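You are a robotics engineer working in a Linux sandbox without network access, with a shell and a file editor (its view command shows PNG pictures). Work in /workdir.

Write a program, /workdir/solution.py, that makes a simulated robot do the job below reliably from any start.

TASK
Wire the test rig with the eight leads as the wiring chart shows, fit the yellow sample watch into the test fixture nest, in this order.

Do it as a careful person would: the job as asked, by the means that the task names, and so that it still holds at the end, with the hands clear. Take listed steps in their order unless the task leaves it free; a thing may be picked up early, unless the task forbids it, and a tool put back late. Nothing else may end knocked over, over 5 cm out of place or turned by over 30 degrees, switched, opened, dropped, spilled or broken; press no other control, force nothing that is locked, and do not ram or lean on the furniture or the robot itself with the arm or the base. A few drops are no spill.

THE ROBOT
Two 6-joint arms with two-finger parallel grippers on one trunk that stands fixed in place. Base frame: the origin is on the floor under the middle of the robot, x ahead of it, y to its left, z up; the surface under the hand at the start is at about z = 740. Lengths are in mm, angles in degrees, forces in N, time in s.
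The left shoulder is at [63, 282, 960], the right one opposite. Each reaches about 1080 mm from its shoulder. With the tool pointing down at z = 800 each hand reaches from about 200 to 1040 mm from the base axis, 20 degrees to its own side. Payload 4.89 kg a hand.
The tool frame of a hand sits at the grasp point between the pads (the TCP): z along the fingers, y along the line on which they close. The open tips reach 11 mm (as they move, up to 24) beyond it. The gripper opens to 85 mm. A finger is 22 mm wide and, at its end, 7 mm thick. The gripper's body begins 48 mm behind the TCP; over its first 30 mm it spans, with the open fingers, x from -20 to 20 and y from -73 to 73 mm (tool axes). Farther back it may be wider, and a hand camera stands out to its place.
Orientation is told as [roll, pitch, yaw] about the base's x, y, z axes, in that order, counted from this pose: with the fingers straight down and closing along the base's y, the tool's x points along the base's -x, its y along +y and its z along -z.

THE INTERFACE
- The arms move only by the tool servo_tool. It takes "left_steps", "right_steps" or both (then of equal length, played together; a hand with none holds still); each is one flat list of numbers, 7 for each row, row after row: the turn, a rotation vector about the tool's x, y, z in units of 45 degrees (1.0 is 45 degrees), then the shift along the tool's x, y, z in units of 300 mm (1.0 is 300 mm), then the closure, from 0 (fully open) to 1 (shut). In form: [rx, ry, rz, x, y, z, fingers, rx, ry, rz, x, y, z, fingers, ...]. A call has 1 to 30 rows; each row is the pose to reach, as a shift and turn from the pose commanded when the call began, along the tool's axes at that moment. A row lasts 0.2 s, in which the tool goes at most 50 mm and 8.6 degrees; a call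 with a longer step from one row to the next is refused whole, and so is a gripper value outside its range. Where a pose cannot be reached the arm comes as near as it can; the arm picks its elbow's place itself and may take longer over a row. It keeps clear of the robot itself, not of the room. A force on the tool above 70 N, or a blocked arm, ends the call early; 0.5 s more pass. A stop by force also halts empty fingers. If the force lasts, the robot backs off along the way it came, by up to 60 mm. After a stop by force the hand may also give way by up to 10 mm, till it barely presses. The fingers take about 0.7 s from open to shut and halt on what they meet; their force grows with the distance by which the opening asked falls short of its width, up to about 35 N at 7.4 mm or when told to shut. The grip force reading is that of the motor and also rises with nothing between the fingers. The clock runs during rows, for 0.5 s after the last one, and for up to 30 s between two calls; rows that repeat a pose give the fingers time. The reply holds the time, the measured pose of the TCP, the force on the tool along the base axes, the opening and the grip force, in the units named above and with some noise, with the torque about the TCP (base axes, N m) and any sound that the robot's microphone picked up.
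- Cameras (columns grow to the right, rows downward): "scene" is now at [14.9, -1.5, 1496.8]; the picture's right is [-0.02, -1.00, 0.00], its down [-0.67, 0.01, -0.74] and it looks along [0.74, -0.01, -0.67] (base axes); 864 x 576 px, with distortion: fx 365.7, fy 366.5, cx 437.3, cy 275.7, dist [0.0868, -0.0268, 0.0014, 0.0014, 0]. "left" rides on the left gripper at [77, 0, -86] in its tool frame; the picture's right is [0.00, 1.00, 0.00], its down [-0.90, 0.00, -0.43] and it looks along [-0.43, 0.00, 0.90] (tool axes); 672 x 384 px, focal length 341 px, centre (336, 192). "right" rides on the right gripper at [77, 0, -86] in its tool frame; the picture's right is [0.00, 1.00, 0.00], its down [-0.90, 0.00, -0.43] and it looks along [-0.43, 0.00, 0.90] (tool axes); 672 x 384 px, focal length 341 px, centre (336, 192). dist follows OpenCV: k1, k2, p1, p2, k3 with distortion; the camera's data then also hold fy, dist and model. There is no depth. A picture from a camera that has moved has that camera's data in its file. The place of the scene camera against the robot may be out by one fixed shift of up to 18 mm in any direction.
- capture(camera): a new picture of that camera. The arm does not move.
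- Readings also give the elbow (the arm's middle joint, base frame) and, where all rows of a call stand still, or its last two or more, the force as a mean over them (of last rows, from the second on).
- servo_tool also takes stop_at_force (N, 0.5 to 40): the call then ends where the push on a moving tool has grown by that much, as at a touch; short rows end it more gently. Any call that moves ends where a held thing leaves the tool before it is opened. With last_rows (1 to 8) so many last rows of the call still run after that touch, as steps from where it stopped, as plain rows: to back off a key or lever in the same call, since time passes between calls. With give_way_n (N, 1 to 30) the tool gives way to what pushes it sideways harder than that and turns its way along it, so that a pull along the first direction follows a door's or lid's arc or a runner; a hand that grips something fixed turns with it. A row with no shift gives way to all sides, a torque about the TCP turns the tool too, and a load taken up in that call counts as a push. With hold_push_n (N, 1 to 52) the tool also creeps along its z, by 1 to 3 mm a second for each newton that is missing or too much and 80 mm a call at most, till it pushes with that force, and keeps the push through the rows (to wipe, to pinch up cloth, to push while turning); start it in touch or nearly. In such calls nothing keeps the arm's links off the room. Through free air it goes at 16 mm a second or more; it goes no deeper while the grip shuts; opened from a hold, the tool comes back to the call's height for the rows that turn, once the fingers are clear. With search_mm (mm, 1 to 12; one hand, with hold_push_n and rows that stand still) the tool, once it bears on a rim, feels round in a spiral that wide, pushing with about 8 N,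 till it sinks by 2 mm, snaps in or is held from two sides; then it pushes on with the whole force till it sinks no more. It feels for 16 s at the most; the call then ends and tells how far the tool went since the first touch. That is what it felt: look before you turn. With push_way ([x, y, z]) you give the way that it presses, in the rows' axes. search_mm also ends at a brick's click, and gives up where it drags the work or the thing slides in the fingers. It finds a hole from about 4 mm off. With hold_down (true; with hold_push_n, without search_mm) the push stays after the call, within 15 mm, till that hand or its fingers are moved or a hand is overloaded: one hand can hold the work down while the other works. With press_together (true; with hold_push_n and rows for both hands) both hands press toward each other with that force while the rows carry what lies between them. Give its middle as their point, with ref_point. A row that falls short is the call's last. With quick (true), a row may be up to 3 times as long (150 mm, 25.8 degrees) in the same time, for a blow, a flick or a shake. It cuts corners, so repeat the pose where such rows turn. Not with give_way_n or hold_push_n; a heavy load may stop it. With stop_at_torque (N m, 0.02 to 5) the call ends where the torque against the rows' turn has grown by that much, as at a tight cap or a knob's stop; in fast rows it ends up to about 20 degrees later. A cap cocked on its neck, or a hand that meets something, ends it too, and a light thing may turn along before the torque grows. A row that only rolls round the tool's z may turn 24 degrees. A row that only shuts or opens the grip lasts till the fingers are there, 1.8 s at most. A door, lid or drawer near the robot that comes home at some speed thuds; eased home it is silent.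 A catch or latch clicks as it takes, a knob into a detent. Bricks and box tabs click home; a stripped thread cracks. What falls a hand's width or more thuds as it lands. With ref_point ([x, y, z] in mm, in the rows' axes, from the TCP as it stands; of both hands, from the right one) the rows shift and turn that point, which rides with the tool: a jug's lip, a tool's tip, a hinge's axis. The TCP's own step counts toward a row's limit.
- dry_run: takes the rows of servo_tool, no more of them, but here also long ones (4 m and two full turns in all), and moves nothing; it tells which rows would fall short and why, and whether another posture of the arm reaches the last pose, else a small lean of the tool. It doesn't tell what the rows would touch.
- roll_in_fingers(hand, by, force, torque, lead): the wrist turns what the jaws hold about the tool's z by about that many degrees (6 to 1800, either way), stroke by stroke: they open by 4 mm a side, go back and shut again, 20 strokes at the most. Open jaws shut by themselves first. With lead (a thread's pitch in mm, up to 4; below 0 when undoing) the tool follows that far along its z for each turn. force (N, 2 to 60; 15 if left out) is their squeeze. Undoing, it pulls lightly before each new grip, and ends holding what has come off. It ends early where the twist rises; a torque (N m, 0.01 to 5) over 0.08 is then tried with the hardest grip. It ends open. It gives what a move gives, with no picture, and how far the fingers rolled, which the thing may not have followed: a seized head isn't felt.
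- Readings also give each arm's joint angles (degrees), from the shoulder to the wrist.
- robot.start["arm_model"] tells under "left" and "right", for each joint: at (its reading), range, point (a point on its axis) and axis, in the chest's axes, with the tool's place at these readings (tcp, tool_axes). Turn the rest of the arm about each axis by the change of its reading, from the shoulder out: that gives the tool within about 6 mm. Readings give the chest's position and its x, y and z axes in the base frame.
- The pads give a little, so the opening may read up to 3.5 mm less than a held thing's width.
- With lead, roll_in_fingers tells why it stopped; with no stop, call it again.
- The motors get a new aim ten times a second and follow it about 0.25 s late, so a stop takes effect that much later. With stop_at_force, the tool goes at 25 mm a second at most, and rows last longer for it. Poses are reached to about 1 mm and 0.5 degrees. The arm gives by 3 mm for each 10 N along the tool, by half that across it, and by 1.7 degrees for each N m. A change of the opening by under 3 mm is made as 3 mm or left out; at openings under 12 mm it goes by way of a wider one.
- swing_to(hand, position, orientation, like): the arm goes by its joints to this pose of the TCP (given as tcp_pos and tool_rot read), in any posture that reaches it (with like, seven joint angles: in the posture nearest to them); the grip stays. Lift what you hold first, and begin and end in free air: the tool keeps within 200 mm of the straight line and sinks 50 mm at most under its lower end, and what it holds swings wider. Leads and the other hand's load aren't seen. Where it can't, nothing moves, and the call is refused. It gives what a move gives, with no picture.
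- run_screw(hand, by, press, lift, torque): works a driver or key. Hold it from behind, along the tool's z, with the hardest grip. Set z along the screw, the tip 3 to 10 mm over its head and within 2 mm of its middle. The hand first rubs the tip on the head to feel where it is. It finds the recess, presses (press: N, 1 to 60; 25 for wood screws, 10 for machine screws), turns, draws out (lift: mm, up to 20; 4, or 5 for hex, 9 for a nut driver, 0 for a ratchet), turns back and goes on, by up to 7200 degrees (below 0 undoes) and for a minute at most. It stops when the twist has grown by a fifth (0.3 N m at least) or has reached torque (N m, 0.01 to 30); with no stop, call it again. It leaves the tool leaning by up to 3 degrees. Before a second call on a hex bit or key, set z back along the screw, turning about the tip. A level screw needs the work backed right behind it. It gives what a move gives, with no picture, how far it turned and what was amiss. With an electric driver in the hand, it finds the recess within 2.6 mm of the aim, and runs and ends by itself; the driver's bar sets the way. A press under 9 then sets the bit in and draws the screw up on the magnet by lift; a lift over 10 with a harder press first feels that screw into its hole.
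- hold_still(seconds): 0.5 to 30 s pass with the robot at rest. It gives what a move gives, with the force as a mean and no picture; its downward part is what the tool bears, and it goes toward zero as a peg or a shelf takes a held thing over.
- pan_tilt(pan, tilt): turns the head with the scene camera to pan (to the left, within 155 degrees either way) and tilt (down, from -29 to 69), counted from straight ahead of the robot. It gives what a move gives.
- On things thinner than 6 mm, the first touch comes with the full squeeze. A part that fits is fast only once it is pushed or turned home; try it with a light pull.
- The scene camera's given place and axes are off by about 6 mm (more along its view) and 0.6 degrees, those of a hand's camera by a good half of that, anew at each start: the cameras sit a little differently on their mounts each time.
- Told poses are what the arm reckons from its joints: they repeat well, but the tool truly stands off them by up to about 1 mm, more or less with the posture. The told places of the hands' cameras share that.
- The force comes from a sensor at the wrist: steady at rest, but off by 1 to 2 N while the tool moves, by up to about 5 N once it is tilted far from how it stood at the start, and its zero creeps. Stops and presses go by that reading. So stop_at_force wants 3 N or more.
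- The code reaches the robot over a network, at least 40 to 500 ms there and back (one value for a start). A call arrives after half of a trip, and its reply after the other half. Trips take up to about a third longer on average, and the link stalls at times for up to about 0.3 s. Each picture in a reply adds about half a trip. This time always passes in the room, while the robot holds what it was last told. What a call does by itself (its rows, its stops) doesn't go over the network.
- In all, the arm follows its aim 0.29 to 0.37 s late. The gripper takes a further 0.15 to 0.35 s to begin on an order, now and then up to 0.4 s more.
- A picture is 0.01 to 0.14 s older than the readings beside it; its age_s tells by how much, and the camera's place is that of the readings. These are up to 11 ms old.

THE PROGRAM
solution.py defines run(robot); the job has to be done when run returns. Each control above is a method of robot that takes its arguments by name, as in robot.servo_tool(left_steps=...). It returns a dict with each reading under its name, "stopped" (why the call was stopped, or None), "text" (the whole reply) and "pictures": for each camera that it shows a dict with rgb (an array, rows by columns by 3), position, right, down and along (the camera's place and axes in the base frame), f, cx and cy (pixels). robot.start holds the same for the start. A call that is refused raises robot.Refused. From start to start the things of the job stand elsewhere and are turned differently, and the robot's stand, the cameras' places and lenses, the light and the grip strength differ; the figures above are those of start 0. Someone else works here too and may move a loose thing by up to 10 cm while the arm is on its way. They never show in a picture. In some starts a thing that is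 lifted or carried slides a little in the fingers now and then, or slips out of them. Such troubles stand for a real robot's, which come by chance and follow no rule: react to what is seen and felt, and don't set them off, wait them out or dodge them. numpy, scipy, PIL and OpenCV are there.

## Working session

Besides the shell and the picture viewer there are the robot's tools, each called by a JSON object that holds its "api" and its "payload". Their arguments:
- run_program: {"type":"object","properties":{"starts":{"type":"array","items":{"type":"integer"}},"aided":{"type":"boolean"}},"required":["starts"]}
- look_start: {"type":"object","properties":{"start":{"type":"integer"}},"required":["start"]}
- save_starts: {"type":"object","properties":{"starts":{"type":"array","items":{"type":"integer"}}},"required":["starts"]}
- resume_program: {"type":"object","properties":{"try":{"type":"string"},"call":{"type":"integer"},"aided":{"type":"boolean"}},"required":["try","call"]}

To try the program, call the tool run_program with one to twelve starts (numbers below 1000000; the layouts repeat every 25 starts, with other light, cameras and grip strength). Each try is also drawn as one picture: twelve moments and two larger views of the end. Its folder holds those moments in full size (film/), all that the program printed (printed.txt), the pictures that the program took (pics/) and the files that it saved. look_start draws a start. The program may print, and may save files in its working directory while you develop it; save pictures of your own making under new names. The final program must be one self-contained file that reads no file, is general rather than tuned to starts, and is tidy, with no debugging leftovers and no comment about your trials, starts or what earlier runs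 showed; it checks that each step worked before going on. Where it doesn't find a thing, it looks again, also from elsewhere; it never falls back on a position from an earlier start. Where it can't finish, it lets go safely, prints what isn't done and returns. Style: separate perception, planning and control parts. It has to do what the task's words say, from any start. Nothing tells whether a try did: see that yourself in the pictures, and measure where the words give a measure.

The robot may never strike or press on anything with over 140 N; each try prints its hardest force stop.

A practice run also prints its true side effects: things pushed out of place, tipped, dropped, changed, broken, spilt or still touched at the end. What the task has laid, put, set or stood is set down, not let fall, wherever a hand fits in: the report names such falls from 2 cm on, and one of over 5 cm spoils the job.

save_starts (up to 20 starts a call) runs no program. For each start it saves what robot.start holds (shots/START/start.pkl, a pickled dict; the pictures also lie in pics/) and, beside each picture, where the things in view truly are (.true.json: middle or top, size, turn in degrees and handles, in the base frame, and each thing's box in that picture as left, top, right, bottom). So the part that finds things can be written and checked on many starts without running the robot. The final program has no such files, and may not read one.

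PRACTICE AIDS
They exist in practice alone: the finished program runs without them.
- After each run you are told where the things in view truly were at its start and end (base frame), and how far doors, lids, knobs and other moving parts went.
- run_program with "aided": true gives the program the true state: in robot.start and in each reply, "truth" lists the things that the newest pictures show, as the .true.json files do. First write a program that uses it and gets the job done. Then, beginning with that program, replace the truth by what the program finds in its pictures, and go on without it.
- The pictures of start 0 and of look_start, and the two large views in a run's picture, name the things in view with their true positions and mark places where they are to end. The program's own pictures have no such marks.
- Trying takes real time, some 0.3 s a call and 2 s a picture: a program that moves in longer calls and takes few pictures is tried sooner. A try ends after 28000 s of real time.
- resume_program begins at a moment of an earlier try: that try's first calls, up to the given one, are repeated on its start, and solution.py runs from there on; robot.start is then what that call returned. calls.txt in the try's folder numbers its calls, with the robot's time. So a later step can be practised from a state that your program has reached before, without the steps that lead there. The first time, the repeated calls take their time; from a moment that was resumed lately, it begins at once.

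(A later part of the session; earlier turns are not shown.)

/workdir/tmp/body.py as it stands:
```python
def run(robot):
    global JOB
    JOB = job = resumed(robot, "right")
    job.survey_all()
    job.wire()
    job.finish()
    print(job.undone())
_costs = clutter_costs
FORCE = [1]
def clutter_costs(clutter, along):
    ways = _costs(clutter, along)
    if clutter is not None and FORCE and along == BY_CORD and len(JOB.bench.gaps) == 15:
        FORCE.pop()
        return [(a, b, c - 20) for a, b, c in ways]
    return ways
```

{"api": "run_program", "payload": {"starts": [8026,9002,9004,9005,9006,9007,9010,9012,9013,9015,9016,9017]}}

```text
start 8026: the program ran to its end; ended at 1997 s after 706 calls; force stops 0; side effects: none; picture: runs/054_start8026/film.png
truly, at the start (base frame, mm): red lead middle [769.0, 302.0, 743.0]; red plug middle [677.0, 341.0, 747.0], turned -115.0 degrees; red plug middle [658.0, 301.0, 747.0], turned -115.0 degrees; black lead middle [844.0, 143.0, 743.0]; black plug middle [745.0, 169.0, 747.0], turned -79.0 degrees; black plug middle [753.0, 126.0, 747.0], turned -79.0 degrees; yellow lead middle [858.0, 403.0, 743.0]; yellow plug middle [786.0, 368.0, 747.0], turned -89.0 degrees; yellow plug middle [787.0, 324.0, 747.0], turned -89.0 degrees; orange lead middle [833.0, 243.0, 744.0]; orange plug middle [728.0, 265.0, 747.0], turned -72.0 degrees; orange plug middle [741.0, 223.0, 747.0], turned -72.0 degrees; blue lead middle [826.0, -151.0, 743.0]; blue plug middle [716.0, -128.0, 747.0], turned -83.0 degrees; blue plug middle [721.0, -172.0, 747.0], turned -83.0 degrees; white lead middle [844.0, 2.0, 744.0]
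truly, at the end (base frame, mm): red lead middle [788.0, 383.0, 754.0]; red plug middle [886.0, 321.0, 770.0], turned 90.0 degrees; red plug middle [886.0, 472.0, 770.0], turned 90.0 degrees; black lead middle [808.0, 301.0, 753.0]; black plug middle [886.0, 169.0, 770.0], turned 89.0 degrees; black plug middle [886.0, 430.0, 770.0], turned 91.0 degrees; yellow lead middle [811.0, 254.0, 753.0]; yellow plug middle [886.0, 127.0, 770.0], turned 90.0 degrees; yellow plug middle [886.0, 388.0, 770.0], turned 90.0 degrees; orange lead middle [790.0, 218.0, 763.0]; orange plug middle [886.0, 279.0, 770.0], turned 90.0 degrees; orange plug middle [886.0, 211.0, 770.0], turned -90.0 degrees; blue lead middle [793.0, -6.0, 753.0]; blue plug middle [888.0, -109.0, 770.0], turned 90.0 degrees; blue plug middle [888.0, 85.0, 770.0], turned 90.0 degrees; white lead middle [795.0, -65.0, 752.0]
All eight leads are wired and the watch is in its nest.

start 9002: the program ran to its end; ended at 1900 s after 701 calls; force stops 0; side effects: none; picture: runs/054_start9002/film.png
truly, at the start (base frame, mm): red lead middle [851.0, 226.0, 743.0]; red plug middle [766.0, 263.0, 747.0], turned -68.0 degrees; red plug middle [782.0, 223.0, 747.0], turned -68.0 degrees; black lead middle [775.0, 58.0, 743.0]; black plug middle [663.0, 50.0, 747.0], turned -53.0 degrees; black plug middle [690.0, 15.0, 747.0], turned -53.0 degrees; yellow lead middle [792.0, 327.0, 743.0]; yellow plug middle [698.0, 382.0, 747.0], turned -109.0 degrees; yellow plug middle [684.0, 341.0, 747.0], turned -109.0 degrees; orange lead middle [853.0, 125.0, 743.0]; orange plug middle [766.0, 121.0, 747.0], turned -69.0 degrees; orange plug middle [781.0, 80.0, 747.0], turned -69.0 degrees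; blue lead middle [839.0, -253.0, 743.0]; blue plug middle [731.0, -246.0, 747.0], turned -73.0 degrees; blue plug middle [744.0, -288.0, 747.0], turned -73.0 degrees; white lead middle [859.0, -64.0, 743.0]
truly, at the end (base frame, mm): red lead middle [809.0, 315.0, 753.0]; red plug middle [886.0, 221.0, 770.0], turned 90.0 degrees; red plug middle [886.0, 372.0, 770.0], turned 90.0 degrees; black lead middle [809.0, 204.0, 756.0]; black plug middle [886.0, 69.0, 770.0], turned 90.0 degrees; black plug middle [886.0, 330.0, 770.0], turned 90.0 degrees; yellow lead middle [808.0, 157.0, 754.0]; yellow plug middle [886.0, 27.0, 770.0], turned 90.0 degrees; yellow plug middle [886.0, 288.0, 770.0], turned 90.0 degrees; orange lead middle [801.0, 146.0, 751.0]; orange plug middle [886.0, 111.0, 770.0], turned 90.0 degrees; orange plug middle [886.0, 179.0, 770.0], turned 90.0 degrees; blue lead middle [793.0, -105.0, 752.0]; blue plug middle [888.0, -209.0, 770.0], turned 90.0 degrees; blue plug middle [888.0, -15.0, 770.0], turned 91.0 degrees; white lead middle [801.0, -155.0, 751.0]
All eight leads are wired and the watch is in its nest.

start 9004: the program ran to its end; ended at 1858 s after 697 calls; force stops 0; side effects: none; picture: runs/054_start9004/film.png
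truly, at the start (base frame, mm): red lead middle [851.0, 233.0, 743.0]; red plug middle [758.0, 261.0, 747.0], turned -88.0 degrees; red plug middle [759.0, 217.0, 747.0], turned -88.0 degrees; black lead middle [805.0, 91.0, 743.0]; black plug middle [702.0, 58.0, 747.0], turned -61.0 degrees; black plug middle [723.0, 19.0, 747.0], turned -61.0 degrees; yellow lead middle [840.0, 330.0, 743.0]; yellow plug middle [753.0, 347.0, 747.0], turned -106.0 degrees; yellow plug middle [741.0, 304.0, 747.0], turned -106.0 degrees; orange lead middle [849.0, 157.0, 746.0]; orange plug middle [757.0, 185.0, 747.0], turned -94.0 degrees; orange plug middle [754.0, 141.0, 747.0], turned -94.0 degrees; blue lead middle [870.0, -277.0, 776.0]; blue plug middle [788.0, -236.0, 747.0], turned -103.0 degrees; blue plug middle [777.0, -279.0, 747.0], turned -103.0 degrees; white lead middle [814.0, -57.0, 743.0]
truly, at the end (base frame, mm): red lead middle [793.0, 301.0, 753.0]; red plug middle [886.0, 221.0, 770.0], turned 90.0 degrees; red plug middle [886.0, 372.0, 770.0], turned 92.0 degrees; black lead middle [807.0, 201.0, 756.0]; black plug middle [886.0, 69.0, 770.0], turned 89.0 degrees; black plug middle [886.0, 330.0, 770.0], turned 90.0 degrees; yellow lead middle [814.0, 153.0, 758.0]; yellow plug middle [886.0, 27.0, 770.0], turned 90.0 degrees; yellow plug middle [886.0, 288.0, 770.0], turned 91.0 degrees; orange lead middle [792.0, 146.0, 752.0]; orange plug middle [886.0, 111.0, 770.0], turned 90.0 degrees; orange plug middle [886.0, 179.0, 770.0], turned 90.0 degrees; blue lead middle [796.0, -112.0, 751.0]; blue plug middle [888.0, -209.0, 770.0], turned 90.0 degrees; blue plug middle [888.0, -15.0, 770.0], turned 90.0 degrees; white lead middle [791.0, -153.0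, 758.0]
All eight leads are wired and the watch is in its nest.

start 9005: the program ran to its end; ended at 1849 s after 726 calls; force stops 0; side effects: none; picture: runs/054_start9005/film.png
truly, at the start (base frame, mm): red lead middle [845.0, 215.0, 743.0]; red plug middle [777.0, 221.0, 747.0], turned -122.0 degrees; red plug middle [754.0, 183.0, 747.0], turned -122.0 degrees; black lead middle [860.0, 33.0, 748.0]; black plug middle [801.0, 42.0, 747.0], turned -115.0 degrees; black plug middle [782.0, 2.0, 747.0], turned -115.0 degrees; yellow lead middle [778.0, 343.0, 743.0]; yellow plug middle [674.0, 373.0, 747.0], turned -94.0 degrees; yellow plug middle [670.0, 329.0, 747.0], turned -94.0 degrees; orange lead middle [816.0, 136.0, 743.0]; orange plug middle [707.0, 138.0, 747.0], turned -80.0 degrees; orange plug middle [715.0, 95.0, 747.0], turned -80.0 degrees; blue lead middle [837.0, -263.0, 743.0]; blue plug middle [736.0, -243.0, 747.0], turned -96.0 degrees; blue plug middle [731.0, -287.0, 747.0], turned -96.0 degrees; white lead middle [858.0, -66.0, 746.0]
truly, at the end (base frame, mm): red lead middle [804.0, 271.0, 755.0]; red plug middle [886.0, 221.0, 770.0], turned 90.0 degrees; red plug middle [886.0, 372.0, 770.0], turned 90.0 degrees; black lead middle [816.0, 204.0, 758.0]; black plug middle [886.0, 69.0, 770.0], turned 89.0 degrees; black plug middle [886.0, 330.0, 770.0], turned 91.0 degrees; yellow lead middle [808.0, 157.0, 756.0]; yellow plug middle [886.0, 27.0, 770.0], turned 90.0 degrees; yellow plug middle [886.0, 288.0, 770.0], turned 90.0 degrees; orange lead middle [781.0, 144.0, 754.0]; orange plug middle [886.0, 111.0, 770.0], turned 90.0 degrees; orange plug middle [886.0, 179.0, 770.0], turned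 90.0 degrees; blue lead middle [793.0, -114.0, 752.0]; blue plug middle [888.0, -209.0, 770.0], turned 90.0 degrees; blue plug middle [888.0, -15.0, 770.0], turned 91.0 degrees; white lead middle [802.0, -147.0, 751.0]
All eight leads are wired and the watch is in its nest.

start 9006: the program ran to its end; ended at 1753 s after 686 calls; force stops 0; side effects: none; picture: runs/054_start9006/film.png
truly, at the start (base frame, mm): red lead middle [811.0, 157.0, 743.0]; red plug middle [703.0, 147.0, 747.0], turned -73.0 degrees; red plug middle [716.0, 105.0, 747.0], turned -73.0 degrees; black lead middle [835.0, -77.0, 743.0]; black plug middle [752.0, -41.0, 747.0], turned -122.0 degrees; black plug middle [729.0, -79.0, 747.0], turned -122.0 degrees; yellow lead middle [840.0, 240.0, 743.0]; yellow plug middle [758.0, 234.0, 747.0], turned -91.0 degrees; yellow plug middle [757.0, 190.0, 747.0], turned -91.0 degrees; orange lead middle [858.0, 29.0, 746.0]; orange plug middle [790.0, 54.0, 747.0], turned -108.0 degrees; orange plug middle [776.0, 12.0, 747.0], turned -108.0 degrees; blue lead middle [839.0, -343.0, 743.0]; blue plug middle [733.0, -327.0, 747.0], turned -67.0 degrees; blue plug middle [750.0, -368.0, 747.0], turned -67.0 degrees; white lead middle [844.0, -158.0, 743.0]
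truly, at the end (base frame, mm): red lead middle [787.0, 199.0, 752.0]; red plug middle [886.0, 121.0, 770.0], turned 90.0 degrees; red plug middle [886.0, 272.0, 770.0], turned 90.0 degrees; black lead middle [808.0, 99.0, 758.0]; black plug middle [886.0, -31.0, 770.0], turned 90.0 degrees; black plug middle [886.0, 230.0, 770.0], turned 90.0 degrees; yellow lead middle [818.0, 51.0, 761.0]; yellow plug middle [886.0, -73.0, 770.0], turned 90.0 degrees; yellow plug middle [886.0, 188.0, 770.0], turned 90.0 degrees; orange lead middle [809.0, 31.0, 754.0]; orange plug middle [886.0, 11.0, 770.0], turned 90.0 degrees; orange plug middle [886.0, 79.0, 770.0], turned 90.0 degrees; blue lead middle [795.0, -201.0, 752.0]; blue plug middle [888.0, -309.0, 770.0], turned 90.0 degrees; blue plug middle [888.0, -115.0, 770.0], turned 90.0 degrees; white lead middle [799.0, -238.0, 751.0]
All eight leads are wired and the watch is in its nest.

start 9007: the program ran to its end; ended at 1658 s after 662 calls; force stops 0; side effects: none; picture: runs/054_start9007/film.png
truly, at the start (base frame, mm): red lead middle [844.0, 171.0, 743.0]; red plug middle [748.0, 189.0, 747.0], turned -94.0 degrees; red plug middle [744.0, 145.0, 747.0], turned -94.0 degrees; black lead middle [840.0, 7.0, 744.0]; black plug middle [737.0, 10.0, 747.0], turned -80.0 degrees; black plug middle [745.0, -33.0, 747.0], turned -80.0 degrees; yellow lead middle [791.0, 325.0, 743.0]; yellow plug middle [682.0, 306.0, 747.0], turned -63.0 degrees; yellow plug middle [702.0, 267.0, 747.0], turned -63.0 degrees; orange lead middle [759.0, 16.0, 743.0]; orange plug middle [651.0, 28.0, 747.0], turned -85.0 degrees; orange plug middle [655.0, -16.0, 747.0], turned -85.0 degrees; blue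 lead middle [870.0, -314.0, 743.0]; blue plug middle [806.0, -359.0, 747.0], turned -81.0 degrees; blue plug middle [813.0, -403.0, 747.0], turned -81.0 degrees; white lead middle [820.0, -157.0, 743.0]
truly, at the end (base frame, mm): red lead middle [790.0, 241.0, 753.0]; red plug middle [886.0, 171.0, 770.0], turned 89.0 degrees; red plug middle [886.0, 322.0, 770.0], turned 90.0 degrees; black lead middle [808.0, 151.0, 753.0]; black plug middle [886.0, 19.0, 770.0], turned 90.0 degrees; black plug middle [886.0, 280.0, 770.0], turned 91.0 degrees; yellow lead middle [808.0, 108.0, 755.0]; yellow plug middle [886.0, -23.0, 770.0], turned 89.0 degrees; yellow plug middle [886.0, 238.0, 770.0], turned 90.0 degrees; orange lead middle [782.0, 92.0, 754.0]; orange plug middle [886.0, 61.0, 770.0], turned 90.0 degrees; orange plug middle [886.0, 129.0, 770.0], turned 90.0 degrees; blue lead middle [796.0, -177.0, 755.0]; blue plug middle [888.0, -259.0, 770.0], turned 90.0 degrees; blue plug middle [888.0, -65.0, 770.0], turned 90.0 degrees; white lead middle [792.0, -204.0, 754.0]
All eight leads are wired and the watch is in its nest.

start 9010: the program ran to its end; ended at 1735 s after 693 calls; force stops 0; side effects: none; picture: runs/054_start9010/film.png
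truly, at the start (base frame, mm): red lead middle [852.0, 185.0, 743.0]; red plug middle [764.0, 224.0, 747.0], turned -98.0 degrees; red plug middle [757.0, 180.0, 747.0], turned -98.0 degrees; black lead middle [801.0, -34.0, 744.0]; black plug middle [699.0, -13.0, 747.0], turned -90.0 degrees; black plug middle [690.0, -54.0, 747.0], turned -91.0 degrees; yellow lead middle [786.0, 305.0, 743.0]; yellow plug middle [686.0, 349.0, 747.0], turned -72.0 degrees; yellow plug middle [700.0, 307.0, 747.0], turned -72.0 degrees; orange lead middle [793.0, 11.0, 744.0]; orange plug middle [726.0, 99.0, 747.0], turned -131.0 degrees; orange plug middle [701.0, 65.0, 747.0], turned -128.0 degrees; blue lead middle [854.0, -316.0, 743.0]; blue plug middle [767.0, -299.0, 747.0], turned -101.0 degrees; blue plug middle [758.0, -342.0, 747.0], turned -101.0 degrees; white lead middle [859.0, -117.0, 747.0]
truly, at the end (base frame, mm): red lead middle [793.0, 244.0, 751.0]; red plug middle [886.0, 171.0, 770.0], turned 90.0 degrees; red plug middle [886.0, 322.0, 770.0], turned 90.0 degrees; black lead middle [806.0, 148.0, 761.0]; black plug middle [886.0, 280.0, 770.0], turned -89.0 degrees; black plug middle [886.0, 19.0, 770.0], turned -91.0 degrees; yellow lead middle [815.0, 115.0, 759.0]; yellow plug middle [886.0, -23.0, 770.0], turned 90.0 degrees; yellow plug middle [886.0, 238.0, 770.0], turned 90.0 degrees; orange lead middle [783.0, 88.0, 752.0]; orange plug middle [886.0, 61.0, 770.0], turned 90.0 degrees; orange plug middle [886.0, 129.0, 770.0], turned 90.0 degrees; blue lead middle [797.0, -168.0, 754.0]; blue plug middle [888.0, -259.0, 770.0], turned 89.0 degrees; blue plug middle [888.0, -65.0, 770.0], turned 90.0 degrees; white lead middle [800.0, -203.0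, 751.0]
All eight leads are wired and the watch is in its nest.

start 9012: the program ran to its end; ended at 1854 s after 790 calls; force stops 0; side effects: none; picture: runs/054_start9012/film.png
truly, at the start (base frame, mm): red lead middle [858.0, 248.0, 776.0]; red plug middle [765.0, 274.0, 747.0], turned -88.0 degrees; red plug middle [770.0, 239.0, 747.0], turned -89.0 degrees; black lead middle [783.0, 88.0, 743.0]; black plug middle [674.0, 96.0, 747.0], turned -83.0 degrees; black plug middle [680.0, 53.0, 747.0], turned -83.0 degrees; yellow lead middle [784.0, 317.0, 743.0]; yellow plug middle [689.0, 371.0, 747.0], turned -108.0 degrees; yellow plug middle [675.0, 329.0, 747.0], turned -108.0 degrees; orange lead middle [842.0, 177.0, 743.0]; orange plug middle [740.0, 169.0, 747.0], turned -71.0 degrees; orange plug middle [755.0, 127.0, 747.0], turned -71.0 degrees; blue lead middle [853.0, -199.0, 743.0]; blue plug middle [761.0, -169.0, 747.0], turned -65.0 degrees; blue plug middle [780.0, -209.0, 747.0], turned -65.0 degrees; white lead middle [770.0, -52.0, 743.0]
truly, at the end (base frame, mm): red lead middle [789.0, 350.0, 752.0]; red plug middle [886.0, 271.0, 770.0], turned 90.0 degrees; red plug middle [886.0, 422.0, 770.0], turned 90.0 degrees; black lead middle [807.0, 250.0, 758.0]; black plug middle [886.0, 119.0, 770.0], turned 90.0 degrees; black plug middle [886.0, 380.0, 770.0], turned 90.0 degrees; yellow lead middle [808.0, 207.0, 754.0]; yellow plug middle [886.0, 77.0, 770.0], turned 90.0 degrees; yellow plug middle [886.0, 338.0, 770.0], turned 90.0 degrees; orange lead middle [788.0, 197.0, 753.0]; orange plug middle [886.0, 161.0, 770.0], turned 90.0 degrees; orange plug middle [886.0, 229.0, 770.0], turned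 90.0 degrees; blue lead middle [800.0, -47.0, 753.0]; blue plug middle [888.0, -159.0, 770.0], turned 89.0 degrees; blue plug middle [888.0, 35.0, 770.0], turned 91.0 degrees; white lead middle [791.0, -103.0, 755.0]
All eight leads are wired and the watch is in its nest.

start 9013: the program ran to its end; ended at 1635 s after 649 calls; force stops 0; side effects: none; picture: runs/054_start9013/film.png
truly, at the start (base frame, mm): red lead middle [807.0, 293.0, 743.0]; red plug middle [699.0, 300.0, 747.0], turned -82.0 degrees; red plug middle [705.0, 256.0, 747.0], turned -82.0 degrees; black lead middle [853.0, 91.0, 743.0]; black plug middle [763.0, 118.0, 747.0], turned -85.0 degrees; black plug middle [766.0, 74.0, 747.0], turned -85.0 degrees; yellow lead middle [839.0, 375.0, 744.0]; yellow plug middle [743.0, 401.0, 747.0], turned -98.0 degrees; yellow plug middle [736.0, 358.0, 747.0], turned -98.0 degrees; orange lead middle [836.0, 198.0, 743.0]; orange plug middle [745.0, 199.0, 747.0], turned -90.0 degrees; orange plug middle [746.0, 155.0, 747.0], turned -90.0 degrees; blue lead middle [857.0, -212.0, 743.0]; blue plug middle [762.0, -215.0, 747.0], turned -70.0 degrees; blue plug middle [777.0, -257.0, 747.0], turned -70.0 degrees; white lead middle [818.0, -14.0, 743.0]
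truly, at the end (base frame, mm): red lead middle [786.0, 348.0, 754.0]; red plug middle [886.0, 271.0, 770.0], turned 90.0 degrees; red plug middle [886.0, 422.0, 770.0], turned 91.0 degrees; black lead middle [812.0, 250.0, 751.0]; black plug middle [886.0, 119.0, 770.0], turned 89.0 degrees; black plug middle [886.0, 380.0, 770.0], turned 91.0 degrees; yellow lead middle [808.0, 206.0, 755.0]; yellow plug middle [886.0, 77.0, 770.0], turned 90.0 degrees; yellow plug middle [885.0, 338.0, 770.0], turned 91.0 degrees; orange lead middle [796.0, 176.0, 752.0]; orange plug middle [886.0, 161.0, 770.0], turned 90.0 degrees; orange plug middle [886.0, 229.0, 770.0], turned 90.0 degrees; blue lead middle [800.0, -57.0, 752.0]; blue plug middle [888.0, -159.0, 770.0], turned 90.0 degrees; blue plug middle [888.0, 35.0, 770.0], turned 90.0 degrees; white lead middle [793.0, -104.0, 751.0]
All eight leads are wired and the watch is in its nest.

start 9015: the program ran to its end; ended at 1684 s after 632 calls; force stops 0; side effects: none; picture: runs/054_start9015/film.png
truly, at the start (base frame, mm): red lead middle [841.0, 234.0, 743.0]; red plug middle [750.0, 279.0, 747.0], turned -72.0 degrees; red plug middle [764.0, 237.0, 747.0], turned -72.0 degrees; black lead middle [852.0, -20.0, 744.0]; black plug middle [768.0, 23.0, 747.0], turned -104.0 degrees; black plug middle [757.0, -19.0, 747.0], turned -104.0 degrees; yellow lead middle [872.0, 445.0, 743.0]; yellow plug middle [764.0, 437.0, 747.0], turned -74.0 degrees; yellow plug middle [775.0, 395.0, 747.0], turned -74.0 degrees; orange lead middle [791.0, 159.0, 743.0]; orange plug middle [685.0, 180.0, 747.0], turned -90.0 degrees; orange plug middle [685.0, 136.0, 747.0], turned -90.0 degrees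; blue lead middle [836.0, -304.0, 744.0]; blue plug middle [742.0, -252.0, 747.0], turned -108.0 degrees; blue plug middle [728.0, -294.0, 747.0], turned -108.0 degrees; white lead middle [785.0, -16.0, 743.0]
truly, at the end (base frame, mm): red lead middle [804.0, 320.0, 753.0]; red plug middle [886.0, 221.0, 770.0], turned 90.0 degrees; red plug middle [886.0, 372.0, 770.0], turned 90.0 degrees; black lead middle [810.0, 199.0, 757.0]; black plug middle [886.0, 69.0, 770.0], turned 90.0 degrees; black plug middle [886.0, 330.0, 770.0], turned 90.0 degrees; yellow lead middle [807.0, 157.0, 758.0]; yellow plug middle [886.0, 27.0, 770.0], turned 90.0 degrees; yellow plug middle [886.0, 288.0, 770.0], turned 90.0 degrees; orange lead middle [783.0, 137.0, 752.0]; orange plug middle [886.0, 111.0, 770.0], turned 90.0 degrees; orange plug middle [886.0, 179.0, 770.0], turned 90.0 degrees; blue lead middle [793.0, -113.0, 751.0]; blue plug middle [888.0, -209.0, 770.0], turned 89.0 degrees; blue plug middle [888.0, -15.0, 770.0], turned 90.0 degrees; white lead middle [792.0, -152.0, 755.0]
All eight leads are wired and the watch is in its nest.

start 9016: the program ran to its end; ended at 1683 s after 630 calls; force stops 0; side effects: none; picture: runs/054_start9016/film.png
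truly, at the start (base frame, mm): red lead middle [769.0, 201.0, 743.0]; red plug middle [659.0, 195.0, 747.0], turned -70.0 degrees; red plug middle [674.0, 154.0, 747.0], turned -70.0 degrees; black lead middle [791.0, -1.0, 743.0]; black plug middle [682.0, 9.0, 747.0], turned -84.0 degrees; black plug middle [687.0, -35.0, 747.0], turned -84.0 degrees; yellow lead middle [859.0, 266.0, 744.0]; yellow plug middle [779.0, 280.0, 747.0], turned -98.0 degrees; yellow plug middle [773.0, 237.0, 747.0], turned -98.0 degrees; orange lead middle [857.0, 76.0, 744.0]; orange plug middle [789.0, 103.0, 747.0], turned -117.0 degrees; orange plug middle [769.0, 65.0, 747.0], turned -117.0 degrees; blue lead middle [781.0, -357.0, 743.0]; blue plug middle [683.0, -304.0, 747.0], turned -107.0 degrees; blue plug middle [670.0, -346.0, 747.0], turned -107.0 degrees; white lead middle [838.0, -119.0, 743.0]
truly, at the end (base frame, mm): red lead middle [787.0, 249.0, 754.0]; red plug middle [886.0, 171.0, 770.0], turned 90.0 degrees; red plug middle [886.0, 322.0, 770.0], turned 90.0 degrees; black lead middle [808.0, 149.0, 755.0]; black plug middle [886.0, 19.0, 770.0], turned 89.0 degrees; black plug middle [886.0, 280.0, 770.0], turned 91.0 degrees; yellow lead middle [812.0, 105.0, 756.0]; yellow plug middle [886.0, -23.0, 770.0], turned 89.0 degrees; yellow plug middle [885.0, 238.0, 771.0], turned 92.0 degrees; orange lead middle [806.0, 71.0, 751.0]; orange plug middle [886.0, 61.0, 770.0], turned 90.0 degrees; orange plug middle [885.0, 129.0, 770.0], turned 90.0 degrees; blue lead middle [792.0, -163.0, 754.0]; blue plug middle [888.0, -259.0, 770.0], turned 90.0 degrees; blue plug middle [888.0, -65.0, 770.0], turned 90.0 degrees; white lead middle [795.0, -213.0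, 752.0]
All eight leads are wired and the watch is in its nest.

start 9017: the program ran to its end; ended at 1962 s after 741 calls; force stops 0; side effects: none; picture: runs/054_start9017/film.png
truly, at the start (base frame, mm): red lead middle [854.0, 156.0, 743.0]; red plug middle [778.0, 133.0, 747.0], turned -96.0 degrees; red plug middle [773.0, 89.0, 747.0], turned -96.0 degrees; black lead middle [843.0, 40.0, 743.0]; black plug middle [741.0, 38.0, 747.0], turned -56.0 degrees; black plug middle [766.0, 2.0, 747.0], turned -56.0 degrees; yellow lead middle [856.0, 315.0, 743.0]; yellow plug middle [766.0, 312.0, 747.0], turned -76.0 degrees; yellow plug middle [777.0, 269.0, 747.0], turned -76.0 degrees; orange lead middle [763.0, 68.0, 749.0]; orange plug middle [664.0, 106.0, 747.0], turned -103.0 degrees; orange plug middle [654.0, 64.0, 747.0], turned -103.0 degrees; blue lead middle [783.0, -235.0, 745.0]; blue plug middle [670.0, -253.0, 747.0], turned -71.0 degrees; blue plug middle [691.0, -293.0, 747.0], turned -71.0 degrees; white lead middle [827.0, -73.0, 743.0]
truly, at the end (base frame, mm): red lead middle [793.0, 275.0, 753.0]; red plug middle [886.0, 221.0, 770.0], turned 90.0 degrees; red plug middle [886.0, 372.0, 770.0], turned 90.0 degrees; black lead middle [808.0, 204.0, 758.0]; black plug middle [886.0, 69.0, 770.0], turned 90.0 degrees; black plug middle [886.0, 330.0, 770.0], turned 90.0 degrees; yellow lead middle [811.0, 159.0, 761.0]; yellow plug middle [886.0, 27.0, 770.0], turned 90.0 degrees; yellow plug middle [886.0, 288.0, 770.0], turned 90.0 degrees; orange lead middle [782.0, 149.0, 753.0]; orange plug middle [886.0, 111.0, 770.0], turned 90.0 degrees; orange plug middle [886.0, 179.0, 770.0], turned 90.0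 degrees; blue lead middle [792.0, -112.0, 755.0]; blue plug middle [888.0, -209.0, 770.0], turned 90.0 degrees; blue plug middle [888.0, -15.0, 770.0], turned 90.0 degrees; white lead middle [792.0, -160.0, 754.0]
All eight leads are wired and the watch is in its nest.
```

```bash
cd /workdir && cat dev/verify.py && python3 dev/verify.py 054
```

```text
exec(open('/workdir/dev/lib.py').read())
run=sys.argv[1]; charts=[]; strips=[]
for d in sorted(glob.glob(f'/workdir/runs/{run}_start*'),key=lambda d:int(d.split('start')[1])):
    name=os.path.basename(d); R=run_pics(name); s=d.split('start')[1]
    rig0=find_rig([load_view(f'{d}/pics/000_{side}.png') for side in ('left','right')])
    cal={}
    for side in ('left','right'):
        V=[load_view(f) for f in R if f.endswith(side+'.png')][:7]; cal[side]=calibrate(V,rig0)
    pickle.dump(cal,open(f'/workdir/tmp/cal_{name}.pkl','wb'))
    # the last ten survey pictures, laid on the plane of the sockets' axes
    S=[]
    for f in R[::-1]:
        side='left' if f.endswith('left.png') else 'right'; rig,mount=cal[side]; v=load_view(f,mount)
        local=inverse(rig)@v.tool
        if abs(local[0,3]+188)<10 and abs(local[2,3]-165)<10: S.append((v,rig))
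        if len(S)==10: break
    best=None
    for v,rig in S:
        cells=apply(rig,grid(np.arange(8,-52,-.6),np.arange(410,-370,-.5),[0.])[:,:,0])
        dist=np.where(v.sees(cells),np.linalg.norm(cells-v.eye,axis=-1),np.inf); im=v.sample(v.rgb,cells)
        if best is None: best,out=dist,im
        else: out[dist<best]=im[dist<best]; best=np.minimum(best,dist)
    out=np.ascontiguousarray(np.clip(out,0,255).astype(np.uint8)); cv2.putText(out,s,(2,92),0,.6,(0,255,255),2); strips.append(out)
    # the watch, from the last two pictures
    side='left' if R[-1].endswith('left.png') else 'right'; rig,mount=cal[side]
    try:
        P=[Colours(load_view(f,mount,45),rig) for f in R[-2:]]; w=place_watch(P,[find_watch(p,rig) for p in P]); w[0]
    except Exception as e:
        print(s,'no watch in the last pictures'); continue
    print(s,len(R),'pics; watch off nest',(inverse(rig@NESTED)@w)[:3,3].round(1),'heading',round(heading_of(w[:3,0])),'tilt',round(np.degrees(np.arccos(min(w[2,2],1)))))
head=np.full((22,strips[0].shape[1],3),255,np.uint8)
for k,y in SOCKETS.items(): cv2.putText(head,LEAD_OF[k],(int((410-y)*2)-26,16),0,.5,(0,0,0),1)
save('/workdir/tmp/strips.png',np.vstack([head,*strips]))
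8026 189 pics; watch off nest [ 0.1 -0.5  0. ] heading 0 tilt 0
9002 182 pics; watch off nest [-0.1  0.  -0.1] heading 0 tilt 0
9004 182 pics; watch off nest [-0.2  0.3 -0.5] heading 0 tilt 0
9005 195 pics; watch off nest [ 0.2  0.5 -0.6] heading 0 tilt 0
9006 182 pics; watch off nest [-0.4  0.4 -0.4] heading 0 tilt 0
9007 175 pics; watch off nest [ 0.   0.3 -0.3] heading 0 tilt 0
9010 182 pics; watch off nest [ 0.9 -0.3 -0.1] heading 0 tilt 0
9012 214 pics; watch off nest [ 0.2 -0.1 -0.3] heading 0 tilt 0
9013 175 pics; watch off nest [ 0.5  0.4 -0.8] heading 0 tilt 0
9015 168 pics; watch off nest [ 0.7  0.3 -0.6] heading 0 tilt 0
9016 168 pics; watch off nest [-0.2 -0.2  0.2] heading 1 tilt 0
9017 195 pics; watch off nest [-0.7  0.6  0.1] heading 0 tilt 0
```

View /workdir/tmp/strips.png

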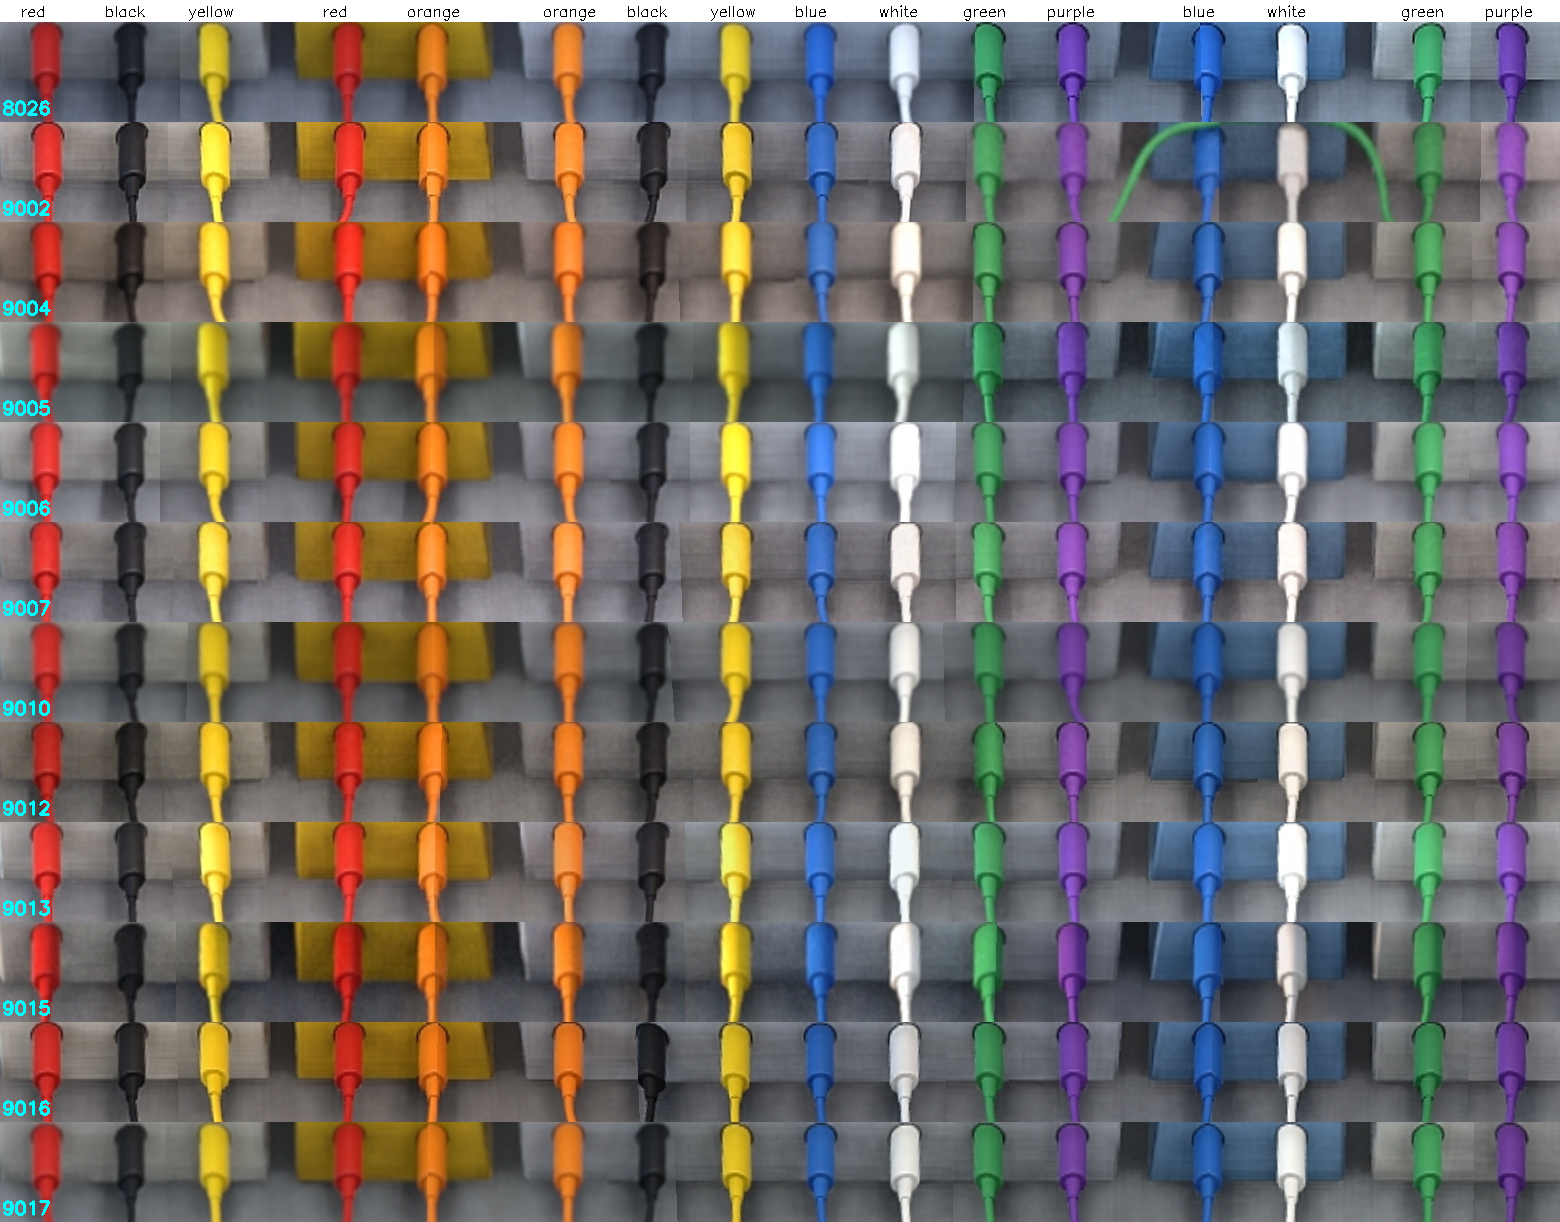

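```bash
cd /workdir && sed -n 125,345p src/50_work.py
```

```text
        arm.settle(shifted(tool, 18.0 * Z))
        contact, touched = arm.touch_down(shifted(tool, -2.4 * Z * (flat and not grasp.shallow)))
        tips = lowest_tip(contact, grasp.opening) - bench_height
        log(" down", touched, "tips", round(tips, 1), arm.pose[:3, 3] - tool[:3, 3])
        if touched and tips > height + 5.5:
            raise Trouble(f"the fingers came down on something beside the {plug.colour} plug")
        if flat and touched and tips < 1.6:
            pose = shifted(pose, tips * Z)
        self.grip(replace(plug, pose=pose), grasp)
        if self.bench.is_by_wired_cord(plug, self.rig):
            self.held.step = CREEP
        self.carry(shifted(arm.aim, 20.0 * Z))

    def grip(self, plug, grasp):
        self.arm.move(opening=0.0)
        log(" width", self.arm.opening, self.arm.load)
        if not grasp.holds_at(self.arm.opening):
            raise Trouble(f"the fingers did not close on the {plug.colour} plug")
        self.held = Held(f"the {plug.colour} plug", grip_of(self.arm.pose, plug.pose), self.arm.opening, plug.colour)

    def carry(self, *goals, guard=9.0):
        """Move with a thing in hand, gently, since it may be caught in a cord."""
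        self.arm.travel(*goals, step=self.held.step, guard=guard)
        self.check_hold()

    def check_hold(self):
        if abs(self.arm.opening - self.held.width) > 2.0 or not self.arm.holds():
            raise Trouble(f"{self.held.name} has slipped")

    def slacken(self):
        """Give way to a cord that pulls at the hand."""
        arm = self.arm
        if np.linalg.norm(arm.load) > 3.0:
            goal = arm.reach.nearest(arm.aim, shifted(arm.aim, 40.0 * unit(arm.load)))
            if self.room.fits(goal, arm.opening, 8.0) and goal[2, 3] > BENCH_HEIGHT + 45.0:
                arm.move(goal, guard=15.0, loaded=True)

    def hoist(self, other, draw):
        """Draw the held plug's lead so far out from under what lies on it, and lift it till it hangs free.

        The other plug comes off the bench at the given place.
        """
        arm, start = self.arm, self.arm.aim
        self.bench.forget_lead(self.held.colour)
        for way in plan_hoist(self.rig, start, self.held.pose, other, draw):
            if not arm.move(*(arm.reach.nearest(start, pose) for pose in way), step=self.held.step, guard=7.0):
                self.held.step = STRIDE
                return self.check_hold()
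            self.slacken()
        raise Trouble(f"the {self.held.colour} lead is caught")

    def pay_out(self, way):
        """Take a hanging lead to the start of a way, and lay it out along it."""
        self.arm.travel(way[0], step=20.0, pause=3)
        self.carry(*way[1:])

    def lay_out(self, socket):
        """Lay a hanging lead's loose plug on a free spot, and bring the held one before a socket."""
        colour = self.held.colour
        plan = plan_tail(self.room, colour, socket, self.held.pose)
        if plan is None:
            raise Trouble(f"there is no room for the loose end of the {colour} lead")
        log(" tail to", plan[1][:3, 3], round(heading_of(plan[1][:3, 0])), round(plan[2], 2))
        self.pay_out(plan[0])

    def berth(self):
        """Lay a hanging lead out of the way."""
        colour = self.held.colour
        way = plan_berth(self.room, colour, self.held.pose)
        if way is None:
            raise Trouble(f"there is no room for the {colour} lead")
        log(" berth", (way[-1] @ self.held.pose)[:3, 3], round(heading_of((way[-1] @ self.held.pose)[:3, 0])))
        self.bench.note_berth(colour)
        self.pay_out([*way[:-1], shifted(way[-1], 16.0 * Z)])
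        self.set_down_plug(way[-1])

    def move_tail(self):
        """Lay the held plug of a begun lead where it can be taken better."""
        colour, arm = self.held.colour, self.arm
        socket = next(socket for socket in CHART[colour] if socket in self.bench.gaps)
        for tail, _ in Floor(self.rig, self.bench, colour).tails(socket):
            tool = tail @ inverse(self.held.pose)
            if arm.reach.allows(shifted(tool, LIFT * Z)) and self.room.allows(tool, 30.0, 8.0):
                self.carry(shifted(arm.aim, 35.0 * Z), shifted(tool, LIFT * Z), shifted(tool, 16.0 * Z))
                return self.set_down_plug(tool)
        raise Trouble(f"there is no better place for the {colour} plug")

    def set_down_plug(self, tool):
        self.arm.touch_down(shifted(tool, -1.0 * Z), 4.0)
        self.rise(26.0)

    def bring(self, socket):
        """Bring the second plug of a lead before its socket, high enough for the bow to come down from above."""
        arm, goal = self.arm, before_socket(self.rig, socket, self.held.pose)
        anchor = apply(self.rig, socket_place(partner_of(socket)) - 60.0 * X)
        slack = shifted(arm.aim, 35.0 * unit((anchor - arm.aim[:3, 3]) * [1, 1, 0]) + 45.0 * Z)
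        height = np.interp(abs(span_from(socket)), [220.0, 260.0], [70.0, 15.0])
        self.carry(arm.reach.nearest(arm.aim, slack), shifted(goal, height * Z), goal)

    def gap(self):
        """How far the held plug's shoulder is from the rig's front."""
        return -apply(inverse(self.rig) @ self.arm.pose, self.held.pose[:3, 3])[0] - PLUG_HALF

    def line_up(self, socket):
        """Hold the plug before its socket, and allow for how it has slid or pitched in the fingers."""
        held = self.held
        self.carry(at_socket(self.rig, socket, held.pose, PIN[held.colour] + 19.0))
        slide, pitch = held_plug(self.picture(), held.colour, held.pose) or (0.0, 0.0)
        grip = plan_level(self.room, socket, held.pose, slide, pitch)
        if grip is None:
            raise Trouble(f"{held.name} sits badly in the fingers")
        held.pose = grip

    def find_hole(self, socket):
        """Poke till the pin enters the socket; return by how much that is off its expected place, or None."""
        arm, grip, pin = self.arm, self.held.pose, PIN[self.held.colour]
        for offset in self.POKES:
            outside = at_socket(self.rig, socket, grip, pin + 3.5, *offset)
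            arm.settle(outside, step=6.0)
            arm.move(at_socket(self.rig, socket, grip, pin - 6.5, *offset), step=2.5, pause=1, loaded=True)
            log(" poke", offset, "depth", round(pin - self.gap(), 1), "load", arm.load, "off", (arm.pose - arm.aim)[1:3, 3])
            if self.gap() < pin - 2.1:
                return offset
            arm.move(outside, step=6.0)
        return None

    def push(self, socket, offset, rock):
        """Aim the held plug deeper than it can go; the arm's give turns that into a bounded force."""
        goal = at_socket(self.rig, socket, self.held.pose, np.clip(self.gap() - 10.0, -9.0, -4.0), *offset, rock)
        if self.arm.reach.allows(goal, 1.5):
            self.arm.move(goal, step=2.5, pause=1, loaded=True)
            log(" push", rock, "gap", round(self.gap(), 1), "load", self.arm.load, "off", (self.arm.pose - self.arm.aim)[1:3, 3])

    def push_home(self, socket, offset):
        """Push till the plug snaps in, rocking a pin that binds, and then on to its stop; tell whether it snapped."""
        for rock in self.ROCKS:
            self.push(socket, offset, rock)
            if "snap" in self.arm.heard:
                self.push(socket, offset, rock)
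                return True
        return False

    def draw_out(self, socket):
        """Pull the held plug out of its socket."""
        self.arm.move(at_socket(self.rig, socket, self.held.pose, PIN[self.held.colour] + 14.0), step=3.0, pause=1)
        log(" drawn", self.arm.opening)
        self.check_hold()

    def insert(self, socket):
        """Push the held plug home and let go of it."""
        self.carry(at_socket(self.rig, socket, self.held.pose, PIN[self.held.colour] + 16.0, up=14.0))
        for _ in range(2):
            self.line_up(socket)
            offset = self.find_hole(socket)
            if offset is not None and self.push_home(socket, offset):
                self.bench.note_home(socket)
                self.arm.move(self.arm.pose, step=4.0)
                return self.rise(24.0)
            self.draw_out(socket)
        raise Trouble(f"{self.held.name} does not go home in {socket}")

    def unplug(self, socket):
        """Grip a plug in its socket and pull it out."""
        arm, gap = self.arm, self.bench.note_empty(socket)
        plug = Plug(LEAD_OF[socket], self.rig @ frame(socket_place(socket) - (PLUG_HALF + max(gap, 0.0)) * X), 1.0)
        grasp = plan_grasp(self.room, plug, socket)
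        if grasp is None or not grasp.direct:
            raise Trouble(f"there is no grasp of the plug in {socket}")
        tool = grasp.tool(plug.pose)
        arm.cross_to(shifted(tool, 30.0 * Z), grasp.opening)
        arm.settle(shifted(tool, 18.0 * Z))
        if arm.touch_down(tool)[0][2, 3] > tool[2, 3] + 4.0:
            raise Trouble(f"the fingers find no room beside the plug in {socket}")
        self.grip(plug, grasp)
        self.draw_out(socket)
        self.carry(before_socket(self.rig, socket, self.held.pose))

    def run_errand(self, plug, socket, choosy):
        """Take a plug into its socket, or else move it or its lead to a better place."""
        self.grasp = None
        begun = len(self.bench.open_sockets(plug.colour)) == 1
        others = [other.place for other in self.bench.loose if other.colour == plug.colour and other is not plug]
        plug, picture = self.examine(plug, socket)
        clutter = Clutter(picture, self.rig, plug, self.bench.loose)
        grasp = plan_grasp(self.room, plug, socket, clutter)
        log(" grasp", grasp, clutter.under_own_cord, clutter.crossings)
        if grasp is None or choosy and grasp.cost > 12.0:
            raise Trouble(f"there is no good grasp of the {plug.colour} plug")
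        self.grasp = grasp
        self.take(plug, grasp, picture)
        if not begun:
            self.hoist(others[0] if others else plug.place, 100.0 if self.bench.is_overlaid(plug.colour) else 40.0)
        if not grasp.direct:
            return self.move_tail() if begun else self.berth()
        self.bring(socket) if begun else self.lay_out(socket)
        self.insert(socket)

    def reseat(self, socket):
        """Take out a plug that is not home, and push it in again."""
        self.unplug(socket)
        self.insert(socket)

    def rework(self, socket):
        """Free a lead's loose end by its plugged one, and plug that in again."""
        front = apply(self.rig, socket_place(socket) + [-200.0, 0.0, PLUG_RADIUS - SOCKET_HEIGHT])
        tails = [plug.place for plug in self.bench.loose if plug.colour == LEAD_OF[socket]]
        self.unplug(socket)
        self.hoist(np.minimum(tails[0], [front[0], np.inf, np.inf]) if tails else front, 0.0)
        self.lay_out(socket)
        self.insert(socket)

    def put_down(self):
        """Lay the held plug on the bench after a step that failed."""
        arm = self.arm
        self.slacken()
        if arm.aim[2, 3] > BENCH_HEIGHT + LEAD_HANG:
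            with suppress(Trouble):
                return self.berth()
        here = apply(inverse(self.rig) @ arm.aim, self.held.pose[:3, 3])
        down = (PLUG_RADIUS - SOCKET_HEIGHT - here[2]) * Z
        goals = [shifted(arm.aim, (x - here[0]) * X) for x in (np.clip(here[0], -235.0, -75.0), -150.0, -235.0)]
```

```bash
cd /workdir && ls runs/054_start9016; sed -n 100,112p runs/054_start9016/calls.txt | cut -c1-220; cat dev/mk_resume.py; cat dev/ends.py | head -30
```

```text
calls.txt
film
film.png
pics
printed.txt
solution.py
100 278.4 s servo_tool
101 279.7 s servo_tool
102 281.2 s servo_tool
103 282.7 s servo_tool
104 287.1 s servo_tool
105 291.0 s servo_tool
106 291.2 s capture
107 293.9 s servo_tool
108 294.1 s capture
109 296.7 s servo_tool
110 296.9 s capture
111 299.7 s servo_tool
112 299.9 s capture
# usage: mk_resume.py RUN body.py -> tmp/x.py with the calibration of that run built in
import sys, numpy as np
run=sys.argv[1]
cal={s:np.load(f'/workdir/runs/{run}/{s}_cal.npy').tolist() for s in ('left','right')}
open('/workdir/tmp/x.py','w').write(f'''
CAL = {cal}
Worker.calibrated = lambda self, rig: tuple(np.array(CAL[self.arm.side]))
def resumed(robot, active):
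    job = Job(robot)
    job.workers = {{side: Worker(arm, None, job.bench) for side, arm in job.arms.items()}}
    job.active = active
    return job
'''+open(sys.argv[2]).read())
# last picture of each try of a run (the watch in its nest), cropped
import sys,glob,cv2,numpy as np
ims=[]
for d in sorted(glob.glob(f'/workdir/runs/{sys.argv[1]}_start*'),key=lambda d:int(d.split('start')[1])):
    f=sorted(glob.glob(d+'/pics/*.png'),key=lambda f:int(f.split('/')[-1].split('_')[0]))[-1]
    im=np.ascontiguousarray(cv2.imread(f)[::-1,::-1][150:384,176:496]); cv2.putText(im,d.split('start')[1],(5,22),0,.7,(0,255,255),2); ims.append(im)
while len(ims)%4: ims.append(ims[0]*0)
cv2.imwrite('/workdir/tmp/m.png',np.vstack([np.hstack(ims[i:i+4]) for i in range(0,len(ims),4)]))
```

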